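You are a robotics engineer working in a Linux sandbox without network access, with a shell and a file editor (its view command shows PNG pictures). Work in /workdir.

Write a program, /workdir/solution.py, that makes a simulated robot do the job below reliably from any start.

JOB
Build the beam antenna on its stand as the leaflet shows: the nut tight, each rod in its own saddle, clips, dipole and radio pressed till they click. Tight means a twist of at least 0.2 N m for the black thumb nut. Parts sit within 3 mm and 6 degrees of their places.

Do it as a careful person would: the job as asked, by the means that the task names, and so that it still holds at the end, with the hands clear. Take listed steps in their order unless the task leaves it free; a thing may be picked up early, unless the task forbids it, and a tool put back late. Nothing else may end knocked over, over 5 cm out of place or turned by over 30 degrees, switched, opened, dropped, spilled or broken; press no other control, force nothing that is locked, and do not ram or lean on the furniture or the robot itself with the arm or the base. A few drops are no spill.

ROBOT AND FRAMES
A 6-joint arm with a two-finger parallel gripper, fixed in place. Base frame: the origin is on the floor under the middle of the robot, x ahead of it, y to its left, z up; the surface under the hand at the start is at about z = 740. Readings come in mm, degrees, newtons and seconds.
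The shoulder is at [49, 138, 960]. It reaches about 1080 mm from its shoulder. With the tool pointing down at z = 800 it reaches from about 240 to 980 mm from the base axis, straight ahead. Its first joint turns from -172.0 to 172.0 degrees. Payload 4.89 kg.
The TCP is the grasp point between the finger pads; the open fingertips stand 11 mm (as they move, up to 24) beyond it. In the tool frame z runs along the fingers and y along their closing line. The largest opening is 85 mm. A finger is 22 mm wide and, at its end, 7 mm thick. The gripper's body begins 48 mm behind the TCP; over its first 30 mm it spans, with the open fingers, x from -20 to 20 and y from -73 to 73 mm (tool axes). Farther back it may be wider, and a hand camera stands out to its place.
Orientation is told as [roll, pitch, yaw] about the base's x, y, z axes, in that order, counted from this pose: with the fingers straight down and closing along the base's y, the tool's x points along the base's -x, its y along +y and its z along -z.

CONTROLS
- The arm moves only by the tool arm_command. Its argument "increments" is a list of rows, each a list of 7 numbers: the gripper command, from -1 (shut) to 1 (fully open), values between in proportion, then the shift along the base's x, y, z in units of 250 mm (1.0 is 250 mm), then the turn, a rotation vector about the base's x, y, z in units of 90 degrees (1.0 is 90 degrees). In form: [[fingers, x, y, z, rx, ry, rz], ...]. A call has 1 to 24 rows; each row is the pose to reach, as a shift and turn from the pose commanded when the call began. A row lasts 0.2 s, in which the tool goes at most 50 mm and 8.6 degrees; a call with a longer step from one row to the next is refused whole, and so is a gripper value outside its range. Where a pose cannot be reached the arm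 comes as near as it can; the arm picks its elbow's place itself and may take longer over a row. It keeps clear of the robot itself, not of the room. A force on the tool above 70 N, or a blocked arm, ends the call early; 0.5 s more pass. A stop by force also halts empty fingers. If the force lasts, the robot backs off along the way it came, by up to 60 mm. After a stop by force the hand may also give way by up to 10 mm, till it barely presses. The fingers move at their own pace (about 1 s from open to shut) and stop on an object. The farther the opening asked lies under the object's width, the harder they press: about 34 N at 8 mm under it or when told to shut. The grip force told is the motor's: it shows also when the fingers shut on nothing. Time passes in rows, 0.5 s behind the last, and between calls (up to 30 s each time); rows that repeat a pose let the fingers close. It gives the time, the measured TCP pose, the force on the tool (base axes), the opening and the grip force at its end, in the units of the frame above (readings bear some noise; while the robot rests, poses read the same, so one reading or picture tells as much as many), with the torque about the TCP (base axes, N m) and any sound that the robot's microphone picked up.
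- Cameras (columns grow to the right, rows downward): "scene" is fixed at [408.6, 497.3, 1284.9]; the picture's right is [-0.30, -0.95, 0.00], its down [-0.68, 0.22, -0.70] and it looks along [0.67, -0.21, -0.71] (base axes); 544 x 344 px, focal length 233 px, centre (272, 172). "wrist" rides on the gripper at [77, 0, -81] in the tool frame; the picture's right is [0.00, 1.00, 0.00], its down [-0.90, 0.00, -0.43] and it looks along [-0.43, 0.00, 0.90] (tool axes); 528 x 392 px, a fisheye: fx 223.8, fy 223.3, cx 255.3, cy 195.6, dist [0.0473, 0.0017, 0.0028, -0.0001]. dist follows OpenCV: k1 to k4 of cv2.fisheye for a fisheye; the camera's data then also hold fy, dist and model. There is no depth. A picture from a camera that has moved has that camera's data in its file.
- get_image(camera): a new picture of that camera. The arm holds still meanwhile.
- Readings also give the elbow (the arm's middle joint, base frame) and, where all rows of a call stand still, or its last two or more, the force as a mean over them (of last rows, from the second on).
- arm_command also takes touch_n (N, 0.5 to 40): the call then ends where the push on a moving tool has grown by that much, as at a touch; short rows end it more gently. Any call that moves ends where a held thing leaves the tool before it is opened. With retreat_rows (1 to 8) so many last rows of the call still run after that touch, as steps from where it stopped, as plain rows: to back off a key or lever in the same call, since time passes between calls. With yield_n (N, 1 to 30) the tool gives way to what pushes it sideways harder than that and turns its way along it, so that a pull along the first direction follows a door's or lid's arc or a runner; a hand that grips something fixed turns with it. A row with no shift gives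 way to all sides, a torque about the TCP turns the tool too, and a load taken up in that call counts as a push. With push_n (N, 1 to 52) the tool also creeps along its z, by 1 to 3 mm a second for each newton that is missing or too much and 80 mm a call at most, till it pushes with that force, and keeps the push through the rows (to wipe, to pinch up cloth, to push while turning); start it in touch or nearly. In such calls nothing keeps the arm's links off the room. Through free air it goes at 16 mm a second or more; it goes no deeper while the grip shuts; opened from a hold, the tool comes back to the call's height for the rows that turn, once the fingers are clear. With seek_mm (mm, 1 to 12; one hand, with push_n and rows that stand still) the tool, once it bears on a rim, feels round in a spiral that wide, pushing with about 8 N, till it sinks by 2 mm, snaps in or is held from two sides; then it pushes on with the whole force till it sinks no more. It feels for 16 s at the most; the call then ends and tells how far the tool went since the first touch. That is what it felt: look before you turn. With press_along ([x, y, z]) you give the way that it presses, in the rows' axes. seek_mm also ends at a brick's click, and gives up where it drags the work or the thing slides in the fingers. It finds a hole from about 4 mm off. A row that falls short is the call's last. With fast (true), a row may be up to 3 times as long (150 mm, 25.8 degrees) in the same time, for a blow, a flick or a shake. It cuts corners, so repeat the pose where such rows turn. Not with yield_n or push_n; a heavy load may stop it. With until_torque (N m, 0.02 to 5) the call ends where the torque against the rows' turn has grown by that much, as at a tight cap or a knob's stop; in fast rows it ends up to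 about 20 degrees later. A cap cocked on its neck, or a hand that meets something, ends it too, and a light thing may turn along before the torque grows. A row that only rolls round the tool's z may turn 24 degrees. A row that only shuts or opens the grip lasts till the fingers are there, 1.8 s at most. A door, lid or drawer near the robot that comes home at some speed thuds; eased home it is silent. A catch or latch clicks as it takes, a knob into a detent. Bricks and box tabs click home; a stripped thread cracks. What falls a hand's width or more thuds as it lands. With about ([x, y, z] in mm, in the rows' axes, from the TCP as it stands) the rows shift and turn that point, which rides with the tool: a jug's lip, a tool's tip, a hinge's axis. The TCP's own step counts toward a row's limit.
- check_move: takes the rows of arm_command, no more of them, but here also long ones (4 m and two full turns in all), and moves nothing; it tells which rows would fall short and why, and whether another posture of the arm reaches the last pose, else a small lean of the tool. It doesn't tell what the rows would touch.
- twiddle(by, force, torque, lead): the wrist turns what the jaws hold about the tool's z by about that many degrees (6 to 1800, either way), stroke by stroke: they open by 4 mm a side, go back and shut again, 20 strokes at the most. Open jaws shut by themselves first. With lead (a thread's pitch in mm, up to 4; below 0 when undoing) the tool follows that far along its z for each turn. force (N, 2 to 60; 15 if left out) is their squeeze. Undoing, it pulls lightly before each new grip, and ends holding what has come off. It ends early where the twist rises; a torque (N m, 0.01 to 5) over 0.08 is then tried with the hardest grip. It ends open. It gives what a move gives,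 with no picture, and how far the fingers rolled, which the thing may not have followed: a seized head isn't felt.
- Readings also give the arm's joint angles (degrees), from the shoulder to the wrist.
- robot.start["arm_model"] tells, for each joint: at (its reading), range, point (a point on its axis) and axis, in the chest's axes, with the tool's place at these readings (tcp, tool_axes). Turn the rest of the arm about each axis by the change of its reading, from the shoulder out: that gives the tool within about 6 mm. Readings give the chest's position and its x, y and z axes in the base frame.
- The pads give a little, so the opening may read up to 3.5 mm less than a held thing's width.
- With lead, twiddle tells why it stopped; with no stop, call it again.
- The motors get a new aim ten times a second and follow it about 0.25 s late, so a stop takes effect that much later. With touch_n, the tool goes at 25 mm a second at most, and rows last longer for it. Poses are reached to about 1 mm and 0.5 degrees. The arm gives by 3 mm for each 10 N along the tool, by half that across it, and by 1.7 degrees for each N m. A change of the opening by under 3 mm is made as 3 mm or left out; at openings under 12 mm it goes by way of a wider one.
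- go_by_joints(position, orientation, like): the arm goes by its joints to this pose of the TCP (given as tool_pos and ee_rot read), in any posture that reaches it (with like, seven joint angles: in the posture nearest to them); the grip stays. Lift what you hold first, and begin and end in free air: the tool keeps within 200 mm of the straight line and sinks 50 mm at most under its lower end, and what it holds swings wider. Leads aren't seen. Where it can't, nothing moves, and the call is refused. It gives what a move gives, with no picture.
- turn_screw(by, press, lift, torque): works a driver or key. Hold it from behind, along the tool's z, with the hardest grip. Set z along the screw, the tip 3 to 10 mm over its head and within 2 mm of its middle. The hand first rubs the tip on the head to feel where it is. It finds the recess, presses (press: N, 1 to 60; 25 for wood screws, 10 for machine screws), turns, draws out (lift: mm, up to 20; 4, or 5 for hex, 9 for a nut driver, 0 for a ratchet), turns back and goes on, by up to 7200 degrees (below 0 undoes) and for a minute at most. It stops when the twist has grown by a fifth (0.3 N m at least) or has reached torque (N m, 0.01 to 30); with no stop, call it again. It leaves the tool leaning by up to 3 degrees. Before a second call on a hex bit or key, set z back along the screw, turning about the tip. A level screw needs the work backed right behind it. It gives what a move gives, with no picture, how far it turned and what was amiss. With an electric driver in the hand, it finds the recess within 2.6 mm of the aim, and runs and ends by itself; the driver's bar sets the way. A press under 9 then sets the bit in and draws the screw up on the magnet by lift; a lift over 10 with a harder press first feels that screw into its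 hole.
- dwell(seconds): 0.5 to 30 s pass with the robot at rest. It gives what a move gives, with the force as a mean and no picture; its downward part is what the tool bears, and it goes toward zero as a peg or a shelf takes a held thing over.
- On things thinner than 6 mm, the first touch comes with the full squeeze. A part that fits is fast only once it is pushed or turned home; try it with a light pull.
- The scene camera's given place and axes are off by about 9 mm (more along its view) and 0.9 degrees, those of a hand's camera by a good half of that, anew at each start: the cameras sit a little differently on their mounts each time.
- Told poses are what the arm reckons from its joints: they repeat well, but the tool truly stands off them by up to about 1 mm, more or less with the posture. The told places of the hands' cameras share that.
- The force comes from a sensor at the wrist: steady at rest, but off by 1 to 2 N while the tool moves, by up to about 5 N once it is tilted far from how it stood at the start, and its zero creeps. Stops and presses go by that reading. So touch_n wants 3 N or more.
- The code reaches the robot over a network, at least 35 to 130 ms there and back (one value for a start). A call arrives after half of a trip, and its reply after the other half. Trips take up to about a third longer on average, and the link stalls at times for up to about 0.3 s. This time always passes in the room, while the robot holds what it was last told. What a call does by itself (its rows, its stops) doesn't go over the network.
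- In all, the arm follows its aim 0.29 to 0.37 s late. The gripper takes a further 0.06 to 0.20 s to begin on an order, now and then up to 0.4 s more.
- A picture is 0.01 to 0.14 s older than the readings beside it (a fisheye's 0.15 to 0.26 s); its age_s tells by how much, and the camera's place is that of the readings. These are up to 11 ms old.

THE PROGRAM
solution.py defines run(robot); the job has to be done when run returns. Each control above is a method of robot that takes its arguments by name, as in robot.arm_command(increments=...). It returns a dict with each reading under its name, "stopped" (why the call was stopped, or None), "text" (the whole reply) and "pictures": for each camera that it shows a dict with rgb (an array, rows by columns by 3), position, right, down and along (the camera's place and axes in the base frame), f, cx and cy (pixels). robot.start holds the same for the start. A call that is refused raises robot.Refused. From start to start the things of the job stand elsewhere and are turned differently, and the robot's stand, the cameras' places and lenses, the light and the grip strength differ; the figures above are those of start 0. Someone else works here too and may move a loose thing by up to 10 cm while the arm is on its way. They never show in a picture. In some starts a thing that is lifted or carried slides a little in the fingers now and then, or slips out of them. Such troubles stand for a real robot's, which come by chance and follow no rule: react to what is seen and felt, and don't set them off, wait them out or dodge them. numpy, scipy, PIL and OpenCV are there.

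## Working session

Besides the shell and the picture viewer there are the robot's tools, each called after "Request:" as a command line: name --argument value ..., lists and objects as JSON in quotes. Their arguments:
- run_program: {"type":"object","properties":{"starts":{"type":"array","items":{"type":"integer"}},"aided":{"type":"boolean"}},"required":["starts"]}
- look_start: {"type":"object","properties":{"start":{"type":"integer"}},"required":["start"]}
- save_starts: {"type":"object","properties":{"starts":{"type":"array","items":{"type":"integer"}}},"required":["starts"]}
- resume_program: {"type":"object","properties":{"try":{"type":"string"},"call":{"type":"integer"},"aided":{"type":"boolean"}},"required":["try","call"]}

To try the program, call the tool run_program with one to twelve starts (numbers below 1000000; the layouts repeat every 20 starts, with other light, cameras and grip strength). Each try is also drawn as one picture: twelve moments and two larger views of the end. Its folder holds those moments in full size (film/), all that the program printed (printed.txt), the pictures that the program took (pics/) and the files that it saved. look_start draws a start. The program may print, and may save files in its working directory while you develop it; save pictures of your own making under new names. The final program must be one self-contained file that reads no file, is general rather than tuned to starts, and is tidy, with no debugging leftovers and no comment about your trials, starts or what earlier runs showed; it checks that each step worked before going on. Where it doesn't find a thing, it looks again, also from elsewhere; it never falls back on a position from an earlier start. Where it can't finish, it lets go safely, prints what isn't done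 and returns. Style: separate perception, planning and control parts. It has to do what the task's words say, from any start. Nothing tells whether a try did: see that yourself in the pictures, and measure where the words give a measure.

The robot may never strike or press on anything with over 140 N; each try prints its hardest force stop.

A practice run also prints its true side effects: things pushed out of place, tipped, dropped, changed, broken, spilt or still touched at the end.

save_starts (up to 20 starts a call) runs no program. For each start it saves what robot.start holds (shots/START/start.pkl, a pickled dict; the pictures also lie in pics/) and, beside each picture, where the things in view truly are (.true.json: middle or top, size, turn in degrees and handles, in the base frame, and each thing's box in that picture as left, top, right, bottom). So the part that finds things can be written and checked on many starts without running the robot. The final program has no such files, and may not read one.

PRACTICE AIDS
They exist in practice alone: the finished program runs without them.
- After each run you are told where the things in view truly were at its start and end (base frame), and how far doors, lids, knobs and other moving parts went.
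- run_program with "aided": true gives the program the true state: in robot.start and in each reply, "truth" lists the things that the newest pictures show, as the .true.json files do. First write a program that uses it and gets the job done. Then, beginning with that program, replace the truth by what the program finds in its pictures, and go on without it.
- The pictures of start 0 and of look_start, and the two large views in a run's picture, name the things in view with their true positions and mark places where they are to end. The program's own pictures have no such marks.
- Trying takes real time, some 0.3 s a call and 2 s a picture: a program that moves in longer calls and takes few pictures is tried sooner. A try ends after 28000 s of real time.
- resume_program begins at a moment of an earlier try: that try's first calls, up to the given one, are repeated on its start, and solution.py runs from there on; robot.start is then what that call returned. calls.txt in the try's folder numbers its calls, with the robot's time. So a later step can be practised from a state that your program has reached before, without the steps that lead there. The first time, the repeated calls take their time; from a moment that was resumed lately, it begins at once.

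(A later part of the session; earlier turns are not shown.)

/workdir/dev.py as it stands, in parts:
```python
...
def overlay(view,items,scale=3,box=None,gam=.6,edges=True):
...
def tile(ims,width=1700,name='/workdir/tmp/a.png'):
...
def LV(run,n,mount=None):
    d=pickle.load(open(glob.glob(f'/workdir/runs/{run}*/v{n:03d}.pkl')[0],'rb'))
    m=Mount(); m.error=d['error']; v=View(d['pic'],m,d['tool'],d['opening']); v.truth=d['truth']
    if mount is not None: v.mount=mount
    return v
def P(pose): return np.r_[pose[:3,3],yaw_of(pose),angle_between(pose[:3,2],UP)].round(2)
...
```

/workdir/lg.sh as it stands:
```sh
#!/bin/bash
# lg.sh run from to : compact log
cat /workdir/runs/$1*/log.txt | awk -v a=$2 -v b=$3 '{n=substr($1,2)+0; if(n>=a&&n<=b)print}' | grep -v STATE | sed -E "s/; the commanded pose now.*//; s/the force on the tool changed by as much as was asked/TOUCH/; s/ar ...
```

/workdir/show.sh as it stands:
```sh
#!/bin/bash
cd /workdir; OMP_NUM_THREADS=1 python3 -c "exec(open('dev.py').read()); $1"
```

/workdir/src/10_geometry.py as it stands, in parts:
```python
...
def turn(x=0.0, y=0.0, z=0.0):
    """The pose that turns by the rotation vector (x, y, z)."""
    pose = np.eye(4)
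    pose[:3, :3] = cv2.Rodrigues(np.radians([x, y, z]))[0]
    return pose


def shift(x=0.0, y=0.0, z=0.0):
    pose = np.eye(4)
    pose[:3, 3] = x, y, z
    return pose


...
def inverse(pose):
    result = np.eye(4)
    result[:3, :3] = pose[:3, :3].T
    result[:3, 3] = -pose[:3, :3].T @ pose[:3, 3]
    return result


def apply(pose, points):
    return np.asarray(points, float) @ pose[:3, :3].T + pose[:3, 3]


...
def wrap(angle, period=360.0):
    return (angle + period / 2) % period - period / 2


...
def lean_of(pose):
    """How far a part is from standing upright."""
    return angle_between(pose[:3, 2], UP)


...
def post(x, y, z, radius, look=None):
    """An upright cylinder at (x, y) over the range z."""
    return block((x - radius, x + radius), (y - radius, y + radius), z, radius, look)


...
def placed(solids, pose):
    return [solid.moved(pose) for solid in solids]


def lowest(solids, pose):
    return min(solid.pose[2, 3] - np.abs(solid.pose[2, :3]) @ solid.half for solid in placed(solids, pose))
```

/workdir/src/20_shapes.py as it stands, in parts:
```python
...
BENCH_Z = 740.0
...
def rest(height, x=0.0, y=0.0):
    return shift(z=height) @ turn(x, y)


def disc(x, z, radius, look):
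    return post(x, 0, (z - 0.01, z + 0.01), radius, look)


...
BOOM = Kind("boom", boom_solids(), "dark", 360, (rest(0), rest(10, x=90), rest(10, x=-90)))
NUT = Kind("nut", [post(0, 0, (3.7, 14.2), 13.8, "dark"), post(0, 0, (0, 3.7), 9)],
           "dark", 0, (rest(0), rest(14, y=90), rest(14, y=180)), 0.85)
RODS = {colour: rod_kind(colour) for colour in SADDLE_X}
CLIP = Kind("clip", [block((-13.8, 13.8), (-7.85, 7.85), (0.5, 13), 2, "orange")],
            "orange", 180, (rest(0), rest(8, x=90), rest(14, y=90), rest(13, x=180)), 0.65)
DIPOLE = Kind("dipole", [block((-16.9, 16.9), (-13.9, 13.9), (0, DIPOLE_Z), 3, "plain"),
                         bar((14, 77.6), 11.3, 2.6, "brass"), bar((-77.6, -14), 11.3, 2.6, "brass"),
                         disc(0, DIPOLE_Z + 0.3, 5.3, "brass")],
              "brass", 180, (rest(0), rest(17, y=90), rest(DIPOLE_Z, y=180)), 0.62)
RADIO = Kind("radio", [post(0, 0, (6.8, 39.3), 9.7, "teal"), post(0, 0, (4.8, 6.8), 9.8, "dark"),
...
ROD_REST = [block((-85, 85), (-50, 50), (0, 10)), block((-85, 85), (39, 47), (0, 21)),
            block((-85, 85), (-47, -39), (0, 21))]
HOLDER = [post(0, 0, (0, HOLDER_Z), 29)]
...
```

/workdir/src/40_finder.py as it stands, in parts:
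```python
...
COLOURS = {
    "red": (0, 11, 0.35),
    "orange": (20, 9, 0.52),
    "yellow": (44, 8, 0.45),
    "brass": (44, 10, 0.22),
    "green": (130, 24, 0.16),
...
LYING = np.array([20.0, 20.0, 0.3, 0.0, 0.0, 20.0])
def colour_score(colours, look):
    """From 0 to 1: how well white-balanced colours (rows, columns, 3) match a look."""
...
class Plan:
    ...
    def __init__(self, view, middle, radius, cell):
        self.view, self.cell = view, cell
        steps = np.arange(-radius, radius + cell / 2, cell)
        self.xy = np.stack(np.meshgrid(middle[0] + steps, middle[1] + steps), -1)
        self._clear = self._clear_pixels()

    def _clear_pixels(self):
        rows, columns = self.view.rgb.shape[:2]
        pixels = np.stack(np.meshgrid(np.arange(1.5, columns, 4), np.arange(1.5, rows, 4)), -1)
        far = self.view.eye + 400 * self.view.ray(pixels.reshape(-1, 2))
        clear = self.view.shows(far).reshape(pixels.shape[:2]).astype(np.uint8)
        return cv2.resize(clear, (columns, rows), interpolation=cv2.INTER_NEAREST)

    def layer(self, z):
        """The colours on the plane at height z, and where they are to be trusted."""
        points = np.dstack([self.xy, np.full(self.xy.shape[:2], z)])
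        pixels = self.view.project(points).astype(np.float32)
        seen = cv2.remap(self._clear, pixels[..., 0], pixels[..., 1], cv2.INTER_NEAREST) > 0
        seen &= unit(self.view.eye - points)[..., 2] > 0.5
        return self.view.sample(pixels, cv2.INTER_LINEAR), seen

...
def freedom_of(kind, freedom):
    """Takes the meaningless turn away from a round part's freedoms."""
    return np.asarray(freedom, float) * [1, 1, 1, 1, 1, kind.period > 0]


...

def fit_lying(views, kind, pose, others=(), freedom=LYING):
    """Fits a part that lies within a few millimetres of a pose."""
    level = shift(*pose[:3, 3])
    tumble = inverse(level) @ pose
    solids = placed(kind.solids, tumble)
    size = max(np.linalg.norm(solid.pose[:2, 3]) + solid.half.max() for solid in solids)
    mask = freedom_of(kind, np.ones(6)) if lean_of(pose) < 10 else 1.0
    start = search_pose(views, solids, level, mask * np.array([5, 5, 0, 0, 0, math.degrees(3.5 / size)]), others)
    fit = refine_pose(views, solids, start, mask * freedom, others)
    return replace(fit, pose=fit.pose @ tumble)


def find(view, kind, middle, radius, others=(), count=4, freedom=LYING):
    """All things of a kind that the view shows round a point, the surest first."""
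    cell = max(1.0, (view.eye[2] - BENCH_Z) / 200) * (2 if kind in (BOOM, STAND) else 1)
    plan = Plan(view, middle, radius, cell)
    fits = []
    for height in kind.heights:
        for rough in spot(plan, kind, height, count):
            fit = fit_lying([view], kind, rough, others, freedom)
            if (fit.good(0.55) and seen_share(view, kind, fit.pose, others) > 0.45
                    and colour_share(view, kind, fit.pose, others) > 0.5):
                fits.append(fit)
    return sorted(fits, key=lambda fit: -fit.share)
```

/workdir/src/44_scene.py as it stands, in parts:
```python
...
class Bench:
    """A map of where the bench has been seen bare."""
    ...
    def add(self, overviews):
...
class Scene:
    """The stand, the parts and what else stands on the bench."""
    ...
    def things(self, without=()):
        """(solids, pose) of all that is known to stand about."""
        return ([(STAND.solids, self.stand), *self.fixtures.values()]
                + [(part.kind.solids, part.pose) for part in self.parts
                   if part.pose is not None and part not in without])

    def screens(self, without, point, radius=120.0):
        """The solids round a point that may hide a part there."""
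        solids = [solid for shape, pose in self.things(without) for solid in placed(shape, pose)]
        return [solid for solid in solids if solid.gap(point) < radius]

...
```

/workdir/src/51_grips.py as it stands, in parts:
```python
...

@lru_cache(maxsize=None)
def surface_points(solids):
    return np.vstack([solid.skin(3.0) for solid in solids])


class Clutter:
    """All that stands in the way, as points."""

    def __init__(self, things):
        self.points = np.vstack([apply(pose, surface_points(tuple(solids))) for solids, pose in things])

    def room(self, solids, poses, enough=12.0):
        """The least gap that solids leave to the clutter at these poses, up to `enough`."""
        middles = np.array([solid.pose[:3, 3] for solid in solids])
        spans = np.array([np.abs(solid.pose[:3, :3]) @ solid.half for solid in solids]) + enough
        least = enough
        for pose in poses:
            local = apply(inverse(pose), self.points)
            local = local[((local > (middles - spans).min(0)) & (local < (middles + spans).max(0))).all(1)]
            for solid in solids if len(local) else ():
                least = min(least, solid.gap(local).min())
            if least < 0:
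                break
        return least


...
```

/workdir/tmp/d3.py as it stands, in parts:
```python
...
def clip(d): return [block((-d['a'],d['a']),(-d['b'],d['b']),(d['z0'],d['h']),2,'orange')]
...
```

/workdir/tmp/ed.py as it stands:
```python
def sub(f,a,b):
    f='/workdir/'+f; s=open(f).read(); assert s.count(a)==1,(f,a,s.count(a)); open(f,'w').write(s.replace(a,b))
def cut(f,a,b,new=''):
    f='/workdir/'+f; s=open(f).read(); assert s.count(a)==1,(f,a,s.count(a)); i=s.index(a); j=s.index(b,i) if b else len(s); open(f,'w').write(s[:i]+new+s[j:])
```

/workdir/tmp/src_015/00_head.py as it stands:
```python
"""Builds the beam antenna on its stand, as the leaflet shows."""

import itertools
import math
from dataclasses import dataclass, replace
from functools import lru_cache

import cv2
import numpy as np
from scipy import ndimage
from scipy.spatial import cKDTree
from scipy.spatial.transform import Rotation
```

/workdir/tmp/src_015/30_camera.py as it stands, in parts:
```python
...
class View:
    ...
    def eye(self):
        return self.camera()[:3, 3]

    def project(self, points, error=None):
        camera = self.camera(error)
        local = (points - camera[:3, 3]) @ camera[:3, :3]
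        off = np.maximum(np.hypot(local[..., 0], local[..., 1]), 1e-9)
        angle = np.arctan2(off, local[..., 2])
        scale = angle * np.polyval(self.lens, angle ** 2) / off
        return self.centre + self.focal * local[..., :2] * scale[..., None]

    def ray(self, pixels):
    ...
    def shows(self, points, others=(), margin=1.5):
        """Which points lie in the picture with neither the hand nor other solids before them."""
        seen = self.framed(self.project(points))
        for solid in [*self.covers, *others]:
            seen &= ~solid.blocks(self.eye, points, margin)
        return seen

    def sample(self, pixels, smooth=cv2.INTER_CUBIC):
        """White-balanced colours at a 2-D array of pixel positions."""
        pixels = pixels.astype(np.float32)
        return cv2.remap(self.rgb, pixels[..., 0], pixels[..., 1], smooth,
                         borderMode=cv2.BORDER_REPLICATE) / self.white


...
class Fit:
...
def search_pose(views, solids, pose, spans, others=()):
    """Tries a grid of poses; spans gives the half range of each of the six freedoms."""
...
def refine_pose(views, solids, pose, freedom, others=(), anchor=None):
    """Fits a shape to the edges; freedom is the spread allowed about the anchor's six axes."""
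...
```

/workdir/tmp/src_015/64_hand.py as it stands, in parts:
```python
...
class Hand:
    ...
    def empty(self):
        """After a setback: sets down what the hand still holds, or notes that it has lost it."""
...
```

Request:
resume_program --try "015_start23" --call 68 --aided true

```text
start 23: the program ran to its end; ended at 552 s after 179 calls; force stops 0; side effects: none; picture: runs/016_start23/film.png
truly, at the start (base frame, mm): antenna boom middle [727.0, 304.0, 755.0], turned -91.0 degrees; red antenna rod middle [609.0, -26.0, 759.0], turned -91.0 degrees; yellow antenna rod middle [610.0, 82.0, 759.0], turned -91.0 degrees; green antenna rod middle [609.0, -62.0, 759.0], turned -91.0 degrees; blue antenna rod middle [610.0, 46.0, 759.0], turned -91.0 degrees; purple antenna rod middle [610.0, 10.0, 759.0], turned -91.0 degrees; black thumb nut middle [662.0, -179.0, 747.0], turned -111.0 degrees; orange rod clip middle [536.0, 384.0, 747.0], turned -118.0 degrees; orange rod clip middle [475.0, 374.0, 747.0], turned -96.0 degrees; orange rod clip middle [565.0, 450.0, 747.0], turned -94.0 degrees; orange rod clip middle [521.0, 279.0, 747.0], turned -105.0 degrees; orange rod clip middle [538.0, 209.0, 747.0], turned -93.0 degrees; white dipole block middle [737.0, 16.0, 750.0], turned 174.0 degrees; teal link radio middle [835.0, -15.0, 773.0], turned -97.0 degrees; rod rest middle [610.0, 9.0, 750.0], turned -91.0 degrees; plug stand middle [835.0, -15.0, 748.0], turned -97.0 degrees
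truly, at the end (base frame, mm): antenna boom middle [727.0, 304.0, 755.0], turned -91.0 degrees; red antenna rod middle [609.0, -26.0, 759.0], turned -91.0 degrees; yellow antenna rod middle [610.0, 82.0, 759.0], turned -91.0 degrees; green antenna rod middle [609.0, -62.0, 759.0], turned -91.0 degrees; blue antenna rod middle [610.0, 46.0, 759.0], turned -91.0 degrees; purple antenna rod middle [610.0, 10.0, 759.0], turned -91.0 degrees; black thumb nut middle [608.0, -153.0, 747.0], turned -157.0 degrees; orange rod clip middle [801.0, 390.0, 747.0], turned -117.0 degrees; orange rod clip middle [475.0, 374.0, 747.0], turned -96.0 degrees; orange rod clip middle [497.0, 455.0, 747.0], turned -94.0 degrees; orange rod clip middle [480.0, 55.0, 746.0], turned -14.0 degrees; orange rod clip middle [508.0, 156.0, 754.0], turned -46.0 degrees; white dipole block middle [769.0, -120.0, 750.0], turned -96.0 degrees; teal link radio middle [912.0, -74.0, 750.0], turned -180.0 degrees; plug stand middle [827.0, -15.0, 748.0], turned -97.0 degrees; teal cell middle [865.0, -397.0, 778.0], turned -90.0 degrees
```

```bash
cd /workdir && ./lg.sh 016 0 999 200 | grep -v "^\[[0-9]* v[0-9]*\] [0-9]* \[" | grep -v "touch_n: 12\|touch_n: 5.0} [^s]*$" | cut -c1-190; ./lg.sh 016 0 999 200 | grep -A1 "touch_n: 5.0" | grep -o " w [0-9.]*" | tr -d '\n'
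```

```text
[68 v0] TUMBLE clip 1
[68 v0] way (0, 0, 6.5) 90 open 37.0 back 50.0 [499.15 210.08 763.24 -13.89 60. ] > [467.93 234.72 767.78 -58.89 30. ]
[72 v1] refit True [479.8 214.33 739.98 -103.01 0. ] was [479.94 214.83 740. -103.89 0. ] 1.00/64
[79 v2] held [0.05 0.83 -1.48 -0.01 -0.15 -0.11] 0.69/44
[81 v2] 8 {touch_n: 3} [466.5 236.2 767.9 -58.9 30.1] F [-0.9 -2.3 0.3] T [0.26 -0.08 0.17] w 28.0 t 163.1 stopped in row 8: TOUCH
[83 v2] POSE clip [479.94 214.83 748. 30.54 -109.72 -109.72]
[87 v3] VIEW clip [([475.0, 222.0, 748.0], -149.0, 90)]
[89 v4] VIEW clip [([475.0, 222.0, 748.0], -149.0, 90)]
[91 v5] VIEW clip [([475.0, 222.0, 748.0], -149.0, 90)]
[91 v5] TUMBLE clip 3
[91 v5] way (0, 0, 6.5) 90 open 44.0 back 50.0 [485.23 206.06 767.78 121.11 30. ] > [475.19 35.62 763.24 -103.89 60. ]
[94 v6] refit True [477.51 217.98 748.02 -148.55 90. ] was [479.94 214.83 748. -148.89 90. ] 1.00/66
[102 v7] held [0.02 -0.32 -0.49 0. -0.18 0.14] 0.98/44
[104 v7] 8 {touch_n: 3} [475.3 35.2 761.5 -104. 60. ] F [1.5 0.8 2. ] T [-0.25 0.2 0.18] w 28.0 t 216.4 stopped in row 8: TOUCH
[106 v7] POSE clip [479.94 54.83 753. 178.68 -21.77 -0. ]
[111 v8] VIEW clip [([480.0, 55.0, 746.0], -14.0, 180)]
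[113 v9] VIEW clip [([480.0, 55.0, 746.0], -14.0, 180)]
[115 v10] VIEW clip [([480.0, 55.0, 746.0], -14.0, 180)]
[115 v10] TUMBLE clip 2
[115 v10] way (0, 0, 8) 0 open 32.0 back 50.0 [512.15 163.67 769.84 89.06 45. ] > [491.19 172.27 766.84 -45.94 45. ]
[118 v11] refit True [512.25 151.34 740. -90.57 0. ] was [511.94 150.83 740. -90.94 0. ] 0.80/46
[125 v12] held [-0.12 -0.01 -0.23 -0. -0.02 0. ] 1.00/25
[127 v12] 8 {touch_n: 3} [490.9 172.6 768.1 -45.83 45.3 ] F [-1.1 -4.5 -0.3] T [0.36 -0.14 0.46] w 16.0 t 268.5 stopped in row 8: TOUCH
[129 v12] POSE clip [511.94 150.83 754. -100.22 42.48 100.22]
[133 v13] VIEW clip [([508.0, 156.0, 754.0], -46.0, 90)]
[135 v14] VIEW clip [([508.0, 156.0, 754.0], -46.0, 90)]
[137 v15] VIEW clip [([508.0, 156.0, 754.0], -46.0, 90)]
[137 v15] TUMBLE nut 1
[137 v15] way (0, 0, 9) 0 open 44.0 back 50.0 [668.52 -190.68 766.21 -60. 60. ] > [589.39 -134.62 767.78 -45. 30. ]
[141 v16] refit True [661.42 -178.55 739.94 120. 0. ] was [661.63 -178.74 739.97 120. 0. ] 1.00/64
[148 v17] held [-0.92 -0.29 -1.61 -0.1 -0.01 0.05] 1.00/53
[150 v17] 8 {touch_n: 3} [588.4 -133.9 767. -45.3 30. ] F [-0.9 -3.3 0.4] T [0.38 -0.07 0.26] w 27.6 t 326.8 stopped in row 8: TOUCH
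[152 v17] POSE nut [607.94 -153.17 754. -100.84 41.77 100.84]
[156 v18] VIEW nut [([599.0, -150.0, 753.0], -136.0, 90)]
[158 v19] VIEW nut [([599.0, -150.0, 753.0], -136.0, 90)]
[160 v20] VIEW nut [([599.0, -150.0, 753.0], -136.0, 90)]
[160 v20] TUMBLE nut 2
[160 v20] way (0, 0, 9) 0 open 44.0 back 50.0 [617.69 -162.92 763.24 -45. 60. ] > [601.41 -146.64 767.78 -45. 30. ]
[164 v21] refit True [604.09 -155.43 753.96 -48.59 90. ] was [607.94 -153.17 754. 135. 90. ] 1.00/63
[171 v22] held [1.21 -0.21 -0.8 -0.04 0.02 -0.04] 1.00/28
[173 v22] 8 {touch_n: 3} [600.2 -145.9 768.6 -44.95 30.2 ] F [-1.1 -2.7 -0.4] T [0.29 -0.13 0.21] w 26.0 t 377.8 stopped in row 8: TOUCH
[175 v22] POSE nut [607.94 -153.17 754. -166.3 68.88 0. ]
[179 v23] VIEW nut [([608.0, -153.0, 747.0], -157.0, 180)]
[181 v24] VIEW nut [([608.0, -153.0, 747.0], -157.0, 180)]
[183 v25] VIEW nut [([608.0, -153.0, 747.0], -157.0, 180)]
[183 v25] TUMBLE dipole 1
[183 v25] way (-11, 0, 10) 0 open 44.0 back 50.0 [710.41 19.32 768. -5.79 30. ] > [765.14 -132.82 783.24 -95.79 60. ]
[187 v26] refit True [738. 16.24 740.59 -5.99 0. ] was [736.52 16.68 740.22 -5.79 0. ] 0.85/239
[194 v27] held [-1.02 0.23 0.08 0.05 -0.48 0.02] 0.85/171
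[196 v27] 8 {touch_n: 3} [765.4 -133.4 781.9 -95.73 60.5 ] F [1.5 1.3 1.3] T [-0.21 0.14 0.17] w 28.0 t 426.4 stopped in row 8: TOUCH
[198 v27] POSE dipole [767.94 -105.17 757. 73.52 66.45 -73.52]
[203 v28] VIEW dipole [([767.0, -115.0, 757.0], -96.0, 90)]
[205 v29] VIEW dipole [([767.0, -115.0, 757.0], -96.0, 90)]
[207 v30] VIEW dipole [([767.0, -115.0, 757.0], -96.0, 90)]
[207 v30] TUMBLE dipole 2
[207 v30] way (-11, 0, 10) 0 open 44.0 back 50.0 [768.27 -101.95 787.78 -95.79 30. ] > [764.84 -151.8 763.24 -95.79 60. ]
[211 v31] refit True [767.75 -105.56 757.28 174.89 90. ] was [767.94 -105.17 757. -95.79 90. ] 0.86/258
[218 v32] held [-0.67 0.11 -1.38 -0.12 0.05 -0.02] 0.98/281
[220 v32] 8 {touch_n: 3} [765.6 -151.3 762.3 -95.93 60.2 ] F [1.6 1.4 1.7] T [-0.32 0.14 0.16] w 28.0 t 480.1 stopped in row 8: TOUCH
[222 v32] POSE dipole [767.94 -121.17 760. 133.54 120.69 -0. ]
[227 v33] VIEW dipole [([769.0, -120.0, 750.0], -96.0, 180)]
[229 v34] VIEW dipole [([769.0, -120.0, 750.0], -96.0, 180)]
[231 v35] VIEW dipole [([769.0, -120.0, 750.0], -96.0, 180)]
[231 v35] TUMBLE radio 0
[231 v35] way (0, 0, 24) 0 open 36.0 back 50.0 [818.13 -15.43 798.85 0. 45. ] > [911.94 -98.86 766.69 -90. 45. ]
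[235 v36] refit True [839.66 -15.32 757.09 0. 0. ] was [834.82 -15.43 757.17 0. 0. ] 0.91/89
[242 v37] held [-0.11 0.04 0.2 -0.07 0.04 0.06] 0.68/106
[244 v37] 8 {touch_n: 3} [912.2 -98.5 765.3 -90.12 45. ] F [1. 1.7 1.9] T [-0.31 0.09 0.09] w 19.6 t 547.3 stopped in row 8: TOUCH
[246 v37] POSE radio [911.94 -57.17 750. 69.28 69.28 -69.28]
[247 v37] SETBACK out of reach
[247 v37] FAIL Traceback (most recent call last):
 File "solution.py", line 1873, in run
 tumble(b,part,k); around(b,part)
 ~~~~~~^^^^^^^^
 File "solution.py", line 1864, in around
 b.hand.go(hand_at(*c[:2],c[2]+110,0)); b.arm.set_opening(85)
 ~~~~~~~~~^^^^^^^^^^^^^^^^^^^^^^^^^^^^
 File "solution.py", line 1506, in go
 self.arm.travel(*self.planner.route(self.arm.aim, target, solids, self.clutter()))
 ~~~~~~~~~~~~~~~^^^^^^^^^^^^^^^^^^^^^^^^^^^^^^^^^^^^^^^^^^^^^^^^^^^^^^^^^^^^^^^^^^^
 File "solution.py", line 1368, in travel
 raise Setback(self.stop or "the arm didnt get where it was sent")
<run_path>.Setback: out of reach

 w 37.2 w 28.0 w 44.0 w 28.0 w 32.0 w 16.0 w 44.4 w 27.6 w 44.4 w 26.0 w 44.4 w 28.0 w 44.4 w 28.0 w 36.0 w 19.6
```

```bash
cd /workdir && ./show.sh "
ims=[]
for n in (3,4,5,8,9,10,13,14,15,18,19,20,23,24,25,28,29,30,33,34,35):
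    v=LV('016',n); 
    c=min((t['centre'] for t in v.truth),key=lambda c:np.linalg.norm(np.array(c[:2])-(v.tool@shift(35))[:2,3])); p=v.project(np.array(c,float)).astype(int); r=30
    im=(255*np.clip(v.rgb/255,0,1)**.75).astype(np.uint8)[p[1]-r:p[1]+r,p[0]-r:p[0]+r,::-1]; im=cv2.resize(im,None,fx=3,fy=3,interpolation=cv2.INTER_CUBIC); cv2.putText(im,str(n),(3,14),0,.5,(0,255,255),1); ims.append(im)
v=LV('015_start31',67); p=v.project(np.array([734.,329,750])).astype(int); ims.append(cv2.resize(v.rgb.astype(np.uint8)[p[1]-r:p[1]+r,p[0]-r:p[0]+r,::-1],None,fx=3,fy=3,interpolation=cv2.INTER_CUBIC))
for n in (1,6,7,16,36,37):
    v=LV('016',n); ims.append(cv2.resize((255*np.clip(v.rgb/255,0,1)**.75).astype(np.uint8)[150:300,180:330,::-1],(180,180),interpolation=cv2.INTER_CUBIC))
tile(ims,1300)
"
```

```text
(no output)
```

View /workdir/tmp/a.png

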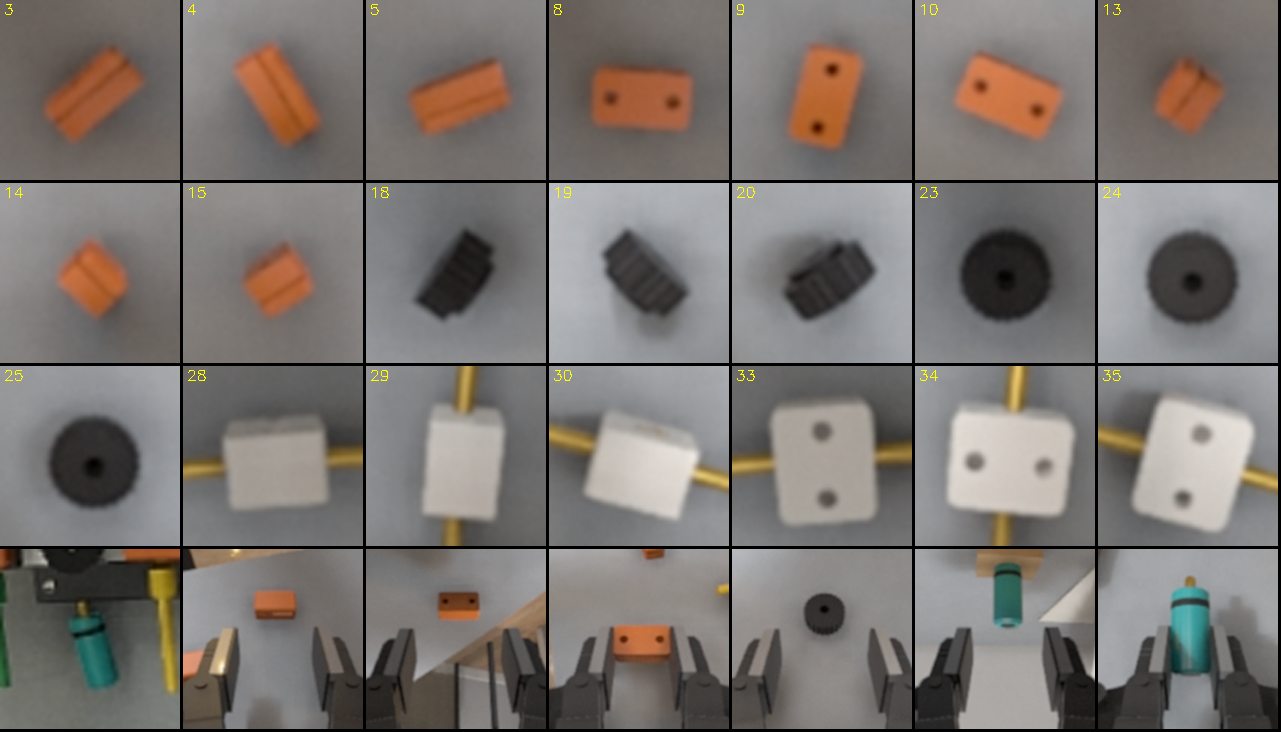

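```bash
cd /workdir && cat > src/43_tumbled.py <<'E'

# ----------------------------------------------------------------------------
# Perception: finding a lost part, wherever and however it has come to lie.
# ----------------------------------------------------------------------------

LEVEL = np.array([5.0, 5.0, 5.0, 0.2, 0.2, 15.0])
ASKEW = np.array([5.0, 5.0, 5.0, 15.0, 15.0, 15.0])


def confusable(look, other):
    if look in COLOURS and other in COLOURS:
        return abs(wrap(COLOURS[look][0] - COLOURS[other][0])) < 26
    return look == other


class Stain:
    """Where a view shows a kind's colour that no known thing accounts for."""

    def __init__(self, view, kind, things):
        self.view = view
        colours = view.rgb / view.white
        size = int(45 * view.focal[0] / (view.eye[2] - BENCH_Z)) | 1
        if kind.look == "dark":
            level = colours.max(2)
            mask = (level < 0.6 * ndimage.grey_closing(level, size)) & (np.ptp(colours, axis=2) < 0.3 * level + 6)
        else:
            mask = colour_score(colours, kind.look) > 0.5
            mask &= ~ndimage.grey_opening(mask, size)
        alike = [(tuple(s for s in solids if confusable(kind.look, s.look) and s.half[:2].min() < 25), pose)
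                 for solids, pose in things]
        self.depths = self._depths(things) * view.clear * np.isinf(self._depths(alike))
        self.depths = np.nan_to_num(self.depths, nan=0.0)
        self.away = ndimage.distance_transform_edt(~(mask & (self.depths > 0))) / view.focal[0]

    def _pixels(self, points):
        pixels = np.clip(np.rint(self.view.project(points)).astype(int), 0, np.array(self.view.clear.shape[::-1]) - 1)
        return pixels[..., 1], pixels[..., 0]

    def _depths(self, things):
        """For each pixel, how far off the nearest of some things is."""
        points = points_of(things)
        depths = np.full(self.view.clear.shape, np.inf)
        np.minimum.at(depths, self._pixels(points), np.linalg.norm(points - self.view.eye, axis=1))
        return ndimage.minimum_filter(depths, 5)

    def misses(self, points):
        """How far points lie beside the stain, up to 10 mm; NaN where they can't be seen."""
        pixels, far = self._pixels(points), np.linalg.norm(points - self.view.eye, axis=-1)
        return np.where(self.depths[pixels] > far - 6, np.minimum(self.away[pixels] * far, 10), np.nan)


def stained(stains, places):
    """The points over some places that at least two views show within their stains, and hardly one beside it."""
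    heights = BENCH_Z + np.arange(4, 115, 6)
    points = np.c_[np.repeat(places, len(heights), axis=0), np.tile(heights, len(places))]
    misses = np.array([stain.misses(points) for stain in stains])
    hits = (misses < 2.5).sum(0)
    return points[(hits >= 2) & (hits > 2 * (misses > 4).sum(0))]


def clusters(points, reach=70.0):
    """The places at which points crowd, the thickest crowd first."""
    while len(points) >= 4:
        tree = cKDTree(points)
        crowd = tree.query_ball_point(points, 14.0, return_length=True)
        if crowd.max() < 4:
            return
        middle = points[tree.query_ball_point(points[np.argmax(crowd)], reach)].mean(0)
        yield middle
        points = points[np.linalg.norm(points - points[np.argmax(crowd)], axis=1) > reach]


@lru_cache(maxsize=None)
def core_of(kind):
    """The middle of a kind's coloured solids, and points on them as seen from there."""
    points = surface_points(tuple(solid for solid in kind.solids if solid.look == kind.look))
    middle = (points.min(0) + points.max(0)) / 2
    return shift(*middle), (points - middle)[np.linspace(0, len(points) - 1, 70).astype(int)]


@lru_cache(maxsize=None)
def turnings(kind):
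    """The quarter turns about a part's core that each make it look different."""
    found = {}
    for vector in Rotation.create_group("O").as_rotvec(degrees=True):
        solids = placed(kind.solids, turn(*vector) @ inverse(core_of(kind)[0]))
        shape = frozenset(tuple(np.rint(np.r_[s.pose[:3, 3], np.abs(s.pose[:3, :3]) @ s.half] + 0.01)) for s in solids)
        found.setdefault(shape, turn(*vector))
    return list(found.values())


def stain_cost(stains, points, rotations, places):
    """For many poses of some points, how badly they miss the stains or sink into the bench."""
    world = np.einsum("nij,kj->nki", rotations, points) + places[:, None]
    misses = [np.nan_to_num(stain.misses(world), nan=1.5).mean(1) for stain in stains]
    return np.mean(misses, axis=0) + 0.3 * np.maximum(BENCH_Z - world[..., 2].min(1), 0)


def fill_stains(stains, kind, seeds, level):
    """The pose of a part's core that best lies within the stains, by a random search that narrows."""
    random, points = np.random.default_rng(0), core_of(kind)[1]
    free = np.array([0, 0, 1] if level else [1, 1, 1])
    rotations = Rotation.from_rotvec(random.uniform(-math.pi, math.pi, (2400, 3)) * free).as_matrix()
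    rotations = rotations @ random.choice([rest[:3, :3] for rest in kind.rests], len(rotations))
    places = random.choice(seeds, len(rotations)) - np.einsum("nij,nj->ni", rotations,
                                                              random.choice(points, len(rotations)))
    for size, kept in zip(np.geomspace(8, 0.4, 14), np.geomspace(100, 10, 14).astype(int)):
        best = np.repeat(np.argsort(stain_cost(stains, points, rotations, places))[:kept], 600 // kept)
        steps = random.normal(0, size, (len(best), 6))
        steps[::600 // kept] = 0
        rotations = Rotation.from_rotvec(steps[:, 3:] * free / np.abs(points).max()).as_matrix() @ rotations[best]
        places = places[best] + steps[:, :3] / 2
    pose = shift(*places[0])
    pose[:3, :3] = rotations[0]
    return pose


def squared(kind, pose):
    """Takes the meaningless spin out of a round part's pose, so that one of its cross axes lies level."""
    x, y, z = pose[2, :3]
    if kind in RODS.values():
        return pose @ turn(y=math.degrees(math.atan2(x, z)))
    return pose if kind.period else pose @ turn(z=math.degrees(math.atan2(y, x)))


def fit_tumbled(views, kind, point, things, screens):
    """Fits a part that lies in any way near a point; the fit's share is less if nothing would bear it."""
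    stains = [Stain(view, kind, things) for view in views]
    middle, core = core_of(kind)
    steps = np.arange(-60, 61, 3.0)
    seeds = stained(stains, point[:2] + np.stack(np.meshgrid(steps, steps), -1).reshape(-1, 2))
    bearers, fits = cKDTree(points_of(things)), [Fit(None, 0.0, 0)]
    for freedom in (LEVEL, ASKEW) if len(seeds) else ():
        poses = fill_stains(stains, kind, seeds, freedom is LEVEL) @ np.array(turnings(kind))
        costs = stain_cost(stains, core, poses[:, :3, :3], poses[:, :3, 3])
        for pose in poses[costs < min(costs.min() + 1.2, 3.0)]:
            fit = fit_level(views, kind.solids, pose @ inverse(middle), freedom / 2.5, freedom, screens, pose[:3, 3])
            skin = apply(fit.pose, surface_points(tuple(kind.solids)))
            gap = min(skin[:, 2].min() - BENCH_Z, max(bearers.query(skin)[0].min() - 1.0, 0))
            doubt = 0.04 * np.clip(abs(gap) - 1.2, 0, 6) + 0.03 * (freedom is ASKEW)
            fits.append(Fit(squared(kind, fit.pose), fit.share - doubt, fit.count))
    return max(fits, key=lambda fit: fit.share * (fit.count >= 40))

E
python3 - <<'E'
exec(open('/workdir/tmp/ed.py').read())
cut('src/51_grips.py','@lru_cache(maxsize=None)\ndef surface_points','class Clutter')
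sub('src/51_grips.py',"np.vstack([apply(pose, surface_points(tuple(solids))) for solids, pose in things])","points_of(things)")
sub('src/10_geometry.py','''def lowest(solids, pose):''','''@lru_cache(maxsize=None)
def surface_points(solids):
    return np.vstack([np.empty((0, 3)), *(solid.skin(3.0) for solid in solids)])


def points_of(things):
    """Points all over some things, each given as (solids, pose)."""
    return np.vstack([apply(pose, surface_points(tuple(solids))) for solids, pose in things])


def lowest(solids, pose):''')
f='src/40_finder.py'
cut(f,'        self._clear = self._clear_pixels()','\n    def layer')
sub(f,'''        seen = cv2.remap(self._clear, pixels''','''        seen = cv2.remap(self.view.clear, pixels''')
cut(f,'def fit_lying(','\n\ndef find(','''def fit_level(views, solids, pose, spans, freedom, others, pivot):
    """Searches and refines a pose with its spans and freedom told along the base's axes, about a pivot."""
    level = shift(*pivot)
    tumble = inverse(level) @ pose
    solids = placed(solids, tumble)
    start = search_pose(views, solids, level, spans, others) if np.any(spans) else level
    fit = refine_pose(views, solids, start, freedom, others)
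    return replace(fit, pose=fit.pose @ tumble)


def fit_lying(views, kind, pose, others=(), freedom=LYING):
    """Fits a part that lies within a few millimetres of a pose."""
    size = np.linalg.norm(surface_points(tuple(kind.solids)), axis=1).max()
    mask = freedom_of(kind, np.ones(6)) if lean_of(pose) < 10 else 1.0
    spans = np.array([5, 5, 0, 0, 0, math.degrees(3.5 / size)])
    return fit_level(views, kind.solids, pose, mask * spans, mask * freedom, others, pose[:3, 3])
''')
sub('src/43_tumbled.py','freedom / 2.5, freedom','0, freedom')
sub('src/30_camera.py','''    def sample(self''','''    @cached_property
    def clear(self):
        """1 at the pixels in which the hand hides nothing."""
        rows, columns = self.rgb.shape[:2]
        pixels = np.stack(np.meshgrid(np.arange(1.5, columns, 4), np.arange(1.5, rows, 4)), -1)
        clear = self.shows(self.eye + 400 * self.ray(pixels.reshape(-1, 2)))
        return cv2.resize(clear.reshape(pixels.shape[:2]).astype(np.uint8), (columns, rows),
                          interpolation=cv2.INTER_NEAREST)

    def sample(self''')
sub('src/00_head.py','import lru_cache','import cached_property, lru_cache')
f='src/20_shapes.py'
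sub(f,'post(0, 0, (0, 3.7), 9)]','post(0, 0, (0, 3.7), 9, "dark")]')
sub(f,'''2, "orange")],
''','''2, "orange"),
                     disc(9, 0.5, 2, "dark"), disc(-9, 0.5, 2, "dark")],
''')
sub(f,'''5.3, "brass")],
''','''5.3, "brass"), disc(10, 0, 2.8, "dark"), disc(-10, 0, 2.8, "dark")],
''')
sub('src/43_tumbled.py','''        self.depths = self._depths(things) * view.clear * np.isinf(self._depths(alike))
        self.depths = np.nan_to_num(self.depths, nan=0.0)
''','''        self.depths = np.where(view.clear & np.isinf(self._depths(alike)), self._depths(things), 0.0)
''')
E
cat >> dev.py <<'E'
def state(run,n=None):
    import base64,zlib
    fs=sorted(glob.glob(f'/workdir/runs/{run}*/state_*.txt'),key=lambda f:int(f.split('_')[-1][:-4])); fs=[f for f in fs if n is None or int(f.split('_')[-1][:-4])<=n]
    d=pickle.loads(zlib.decompress(base64.b64decode(open(fs[-1]).read()))); sc=Scene(); sc.stand=d['stand']
    for p,(q,m,*f) in zip(sc.parts,d['parts']): p.pose,p.mounted,p.fast=q,m,(f or [m])[0]
    sc.fixtures={k:({'rest':ROD_REST,'holder':HOLDER}[k],v) for k,v in d['fix'].items()}
    o,room=d['bench']; sc.bench=Bench(o+700); sc.bench.bare=room>0; sc.bench.add([]); return sc
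E
cat > tmp/t4.py <<'E'
exec(open('/workdir/dev.py').read())
import time
_fl=fit_level
def fit_level(*a):
    r=_fl(*a); 
    if V: print('      ',a[4][3],P(r.pose),r.pose[:3,2].round(2),'%.2f/%d'%(r.share,r.count))
    return r
V=len(sys.argv)>1
def test(run,ns,k,sc,c):
    part=sc.parts[k]; part.pose=None; vs=[LV(run,n) for n in ns]; t0=time.time(); c=np.array(c,float)
    f=fit_tumbled(vs,part.kind,c,sc.things(),sc.screens((),c,200))
    print(part.kind.name,ns,'-' if f.pose is None else (apply(f.pose,core_of(part.kind)[0][:3,3]).round(1),f.pose[:3,2].round(2)),'%.2f/%d'%(f.share,f.count),'%.0fs'%(time.time()-t0),'truth',c)
    return [overlay(v,[(part.kind.solids,f.pose)],3) for v in vs[:2]] if f.pose is not None else []
ims=[]
for ns,k,c in (((3,4,5),7,(475,222,748)),((8,9,10),7,(480,55,746)),((13,14,15),8,(508,156,754)),((18,19,20),1,(599,-150,753)),((23,24,25),1,(608,-153,747)),((28,29,30),12,(767,-115,757)),((33,34,35),12,(769,-120,750))):
    ims+=test('016',ns,k,state('016'),c)
ims+=test('015_start31',(65,66,67),13,state('015_start31'),(734,329,750))
ims+=test('015_start29',(31,32,33),2,state('015_start29'),(756,590,810))
tile(ims,1300)
E
OMP_NUM_THREADS=1 python3 tmp/t4.py v
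```

```text
       0.2 [473.82 213.69 747.59   5.    90.01] [-0.52  0.85 -0.  ] 0.58/114
       0.2 [466.74 225.03 746.77 159.08  89.98] [ 0.53 -0.85  0.  ] 0.51/122
       0.2 [ 475.58  221.29  743.68 -148.53    0.  ] [0. 0. 1.] 0.62/138
       0.2 [474.84 222.43 757.41  37.96 179.99] [-0. -0. -1.] 0.44/186
       0.2 [478.46 224.53 766.89 -10.03  90.  ] [-0.85 -0.52 -0.  ] 0.25/117
       0.2 [471.35 228.14 750.45  31.57  90.09] [ 0.52 -0.85 -0.  ] 0.79/167
       0.2 [467.1  217.52 767.35   4.52  89.99] [0.85 0.53 0.  ] 0.22/133
       0.2 [478.4  216.66 750.54  31.57  89.91] [-0.52  0.85  0.  ] 0.83/157
       15.0 [478.37 216.74 750.95  31.44  87.96] [-0.52  0.85  0.04] 0.87/158
       15.0 [ 471.33  228.24  751.4  -148.56   92.12] [ 0.52 -0.85 -0.04] 0.82/169
       15.0 [475.12 221.78 754.75  31.53 176.61] [ 0.05 -0.04 -1.  ] 0.56/200
       15.0 [ 470.91  227.3   744.58 -169.89   88.4 ] [ 0.52 -0.85  0.03] 0.42/123
       15.0 [475.73 221.41 743.72  31.35   1.46] [-0.02 -0.02  1.  ] 0.64/138
       15.0 [ 477.68  215.74  745.44 -168.02   91.45] [-0.52  0.85 -0.03] 0.45/115
clip (3, 4, 5) (array([474.8, 222.5, 751.2]), array([-0.52,  0.85,  0.04])) 0.77/158 2s truth [475. 222. 748.]
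       0.2 [ 477.06   48.87  750.34 -109.51   90.06] [ 0.24  0.97 -0.  ] 0.39/128
       0.2 [480.27  61.92 750.37  71.7   89.92] [-0.24 -0.97  0.  ] 0.43/116
       0.2 [480.14  55.07 744.91 165.75   0.07] [-0.  0.  1.] 1.00/138
       0.2 [480.15  55.1  757.59 -14.21 179.94] [ 0. -0. -1.] 0.99/186
       0.2 [487.13  52.94 756.49  80.94  90.  ] [-0.97  0.23  0.  ] 0.36/118
       0.2 [481.75  61.97 750.93 -13.23  89.93] [-0.23 -0.97  0.  ] 0.58/158
       0.2 [473.95  56.1  756.31  73.26  90.  ] [ 0.97 -0.24  0.  ] 0.33/128
       0.2 [478.42  48.15 750.34 -13.85  89.97] [0.24 0.97 0.  ] 0.56/169
       15.0 [ 477.07   49.23  752.5  -131.95   92.31] [ 0.25  0.97 -0.04] 0.36/128
       15.0 [480.53  61.87 750.31   8.44  89.27] [-0.25 -0.97  0.01] 0.41/116
       15.0 [480.32  54.67 744.82 165.87   3.28] [-0.03  0.05  1.  ] 0.99/138
       15.0 [480.05  55.25 757.61 -14.14 177.14] [ 0.02 -0.05 -1.  ] 0.98/186
       15.0 [487.25  52.91 758.16 106.05  88.98] [-0.97  0.23  0.02] 0.37/116
       15.0 [481.89  62.17 748.19 -13.92  83.58] [-0.24 -0.96  0.11] 0.73/170
       15.0 [473.74  56.2  758.1   71.74  89.86] [ 0.97 -0.24  0.  ] 0.33/132
       15.0 [478.63  49.07 749.96 -13.91  96.02] [ 0.24  0.97 -0.1 ] 0.65/182
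clip (8, 9, 10) (array([480.2,  55.1, 750.8]), array([ 0., -0., -1.])) 0.86/186 3s truth [480.  55. 746.]
       0.2 [502.96 161.   756.25 112.25  90.06] [ 0.7  -0.72 -0.  ] 0.74/123
       0.2 [512.39 151.34 756.27 -85.43  89.97] [-0.7   0.72  0.  ] 0.82/113
       0.2 [ 501.19  152.49  757.26 -124.47   90.06] [ 0.73  0.68 -0.  ] 0.43/123
       0.2 [ 511.08  161.79  757.37 -120.94   89.93] [-0.73 -0.68  0.  ] 0.48/113
       15.0 [ 512.44  151.41  756.16 -115.46   89.79] [-0.7   0.71  0.  ] 0.82/115
       15.0 [502.97 161.03 756.21  87.96  90.47] [ 0.7  -0.71 -0.01] 0.74/123
       15.0 [501.35 152.27 760.37  88.18  92.68] [ 0.71  0.7  -0.05] 0.51/133
       15.0 [511.02 161.67 759.83  88.67  87.25] [-0.71 -0.7   0.05] 0.57/121
clip (13, 14, 15) (array([507.7, 156.2, 756.3]), array([-0.7 ,  0.72,  0.  ])) 0.77/113 2s truth [508. 156. 754.]
       0.2 [ 593.26 -144.    755.12  -45.74   89.9 ] [ 0.7  -0.71  0.  ] 0.57/171
       0.2 [ 603.99 -154.88  754.29  134.13   90.03] [-0.7   0.71 -0.  ] 0.91/170
       0.2 [ 598.36 -149.32  744.2    43.77    0.01] [-0.  0.  1.] 0.35/132
       0.2 [ 594.14 -153.4   754.08  133.22   89.98] [0.73 0.68 0.  ] 0.17/170
       0.2 [ 598.41 -149.33  761.56 -136.22  180.  ] [ 0. -0. -1.] 0.33/144
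       0.2 [ 605.65 -144.05  755.34  -45.91   90.02] [-0.72 -0.7  -0.  ] 0.15/168
       15.0 [ 593.37 -144.07  754.8  -136.85   88.28] [ 0.7  -0.71  0.03] 0.56/174
       15.0 [ 603.99 -154.88  754.28   44.36   90.27] [-0.7   0.71 -0.  ] 0.91/170
       15.0 [ 594.69 -152.97  752.26 -128.1   119.19] [ 0.74  0.46 -0.49] 0.26/178
       15.0 [ 602.13 -145.65  761.    132.68  148.19] [-0.36 -0.38 -0.85] 0.25/180
       15.0 [ 604.15 -145.71  743.52   47.66   44.82] [-0.58 -0.41  0.71] 0.27/164
       15.0 [ 595.98 -152.86  746.3   -45.96   31.65] [0.33 0.41 0.85] 0.25/176
nut (18, 19, 20) (array([ 599. , -149.8,  754.3]), array([-0.7 ,  0.71, -0.  ])) 0.91/170 2s truth [ 599. -150.  753.]
       0.2 [ 605.03 -161.66  753.22 -103.45   90.01] [ 0.23  0.97 -0.  ] 0.31/176
       0.2 [ 608.08 -144.85  750.78  -96.85   90.01] [-0.09 -1.   -0.  ] 0.28/171
       0.2 [ 607.77 -152.53  738.81  168.45    0.01] [-0.  0.  1.] 1.00/144
       0.2 [ 615.51 -153.26  748.41  -95.56   90.01] [-1.   0.1 -0. ] 0.30/173
       0.2 [ 607.77 -152.53  756.69  -11.52  179.99] [ 0. -0. -1.] 1.00/144
       0.2 [ 599.86 -150.73  748.63   77.51   90.  ] [ 0.98 -0.22  0.  ] 0.33/168
       15.0 [ 607.4  -155.91  741.11   84.95   21.25] [0.03 0.36 0.93] 0.99/168
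       15.0 [ 608.11 -156.02  757.59  177.8   156.32] [-0.05  0.4  -0.92] 1.00/168
       15.0 [ 615.77 -153.19  749.62   91.17   97.7 ] [-0.99  0.08 -0.13] 0.32/168
       15.0 [ 607.25 -148.87  741.27   -2.22   23.82] [ 0.05 -0.4   0.91] 1.00/168
       15.0 [ 599.98 -150.96  748.62 -101.67   90.6 ] [ 0.98 -0.19 -0.01] 0.32/172
nut (23, 24, 25) (array([ 607.8, -152.5,  745.9]), array([-0.,  0.,  1.])) 1.00/144 2s truth [ 608. -153.  747.]
       0.2 [ 783.38 -116.92  770.92   84.22  179.95] [-0.  0. -1.] 0.45/666
       0.2 [ 781.43 -116.72  748.29  -95.77    0.06] [ 0. -0.  1.] 0.46/697
       0.2 [ 783.35 -128.27  759.63 -171.92   90.01] [ 0.1   0.99 -0.  ] 0.45/630
       0.2 [ 780.97 -105.32  759.65  -43.59   90.03] [-0.1  -0.99 -0.  ] 0.57/640
       15.0 [ 783.43 -113.4   770.33  -95.72  161.95] [-0.03 -0.31 -0.95] 0.45/684
       15.0 [ 781.17 -117.2   748.28   84.24    2.57] [0.01 0.04 1.  ] 0.47/702
dipole (28, 29, 30) (array([ 779.5, -120.1,  759.6]), array([-0.1 , -0.99, -0.  ])) 0.51/640 1s truth [ 767. -115.  757.]
       0.2 [ 784.38 -121.64  761.92  -95.81  179.96] [-0.  0. -1.] 0.54/649
       0.2 [ 784.22 -121.64  739.31   84.18    0.01] [ 0. -0.  1.] 0.50/693
       0.2 [ 785.59 -110.41  750.54 -170.18   90.  ] [-0.1  -0.99  0.  ] 0.50/628
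       0.2 [ 783.42 -132.92  750.54   -2.26   90.  ] [ 0.1   0.99 -0.  ] 0.51/617
       15.0 [ 784.45 -120.79  761.87  -95.8   175.57] [-0.01 -0.08 -1.  ] 0.53/665
       15.0 [ 779.43 -122.98  739.47   84.2     9.3 ] [0.02 0.16 0.99] 0.55/706
       15.0 [ 780.7  -111.04  745.65  -96.     64.06] [-0.09 -0.89  0.44] 0.56/707
       15.0 [ 779.03 -132.63  754.51   93.37  101.02] [ 0.11  0.97 -0.19] 0.37/676
dipole (33, 34, 35) (array([ 784.4, -121.6,  747. ]), array([-0.,  0., -1.])) 0.53/649 2s truth [ 769. -120.  750.]
       0.2 [ 721.17  325.9   750.96 -169.68   90.04] [ 0.98  0.18 -0.  ] 0.78/114
       0.2 [757.93 333.39 751.21  11.02  89.99] [-0.98 -0.2   0.  ] 0.66/126
       15.0 [727.65 335.14 777.08  98.44 135.94] [ 0.69 -0.1  -0.72] 0.57/115
       15.0 [758.36 331.48 745.73 -81.08  46.25] [-0.72  0.07  0.69] 0.60/150
       15.0 [719.94 326.55 753.54  79.05  97.64] [ 0.98  0.14 -0.13] 0.90/120
radio (65, 66, 67) (array([739.2, 329.3, 750.9]), array([ 0.98,  0.14, -0.13])) 0.87/120 1s truth [734. 329. 750.]
       0.2 [795.22 599.03 785.57 -81.17 179.99] [ 0.  0. -1.] 0.51/174
       15.0 [ 755.51  589.96  810.79 -111.33   58.13] [-0.73  0.43  0.53] 1.00/277
red rod (31, 32, 33) (array([755.5, 590. , 810.8]), array([-0.81,  0.01,  0.58])) 0.97/277 1s truth [756. 590. 810.]
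```

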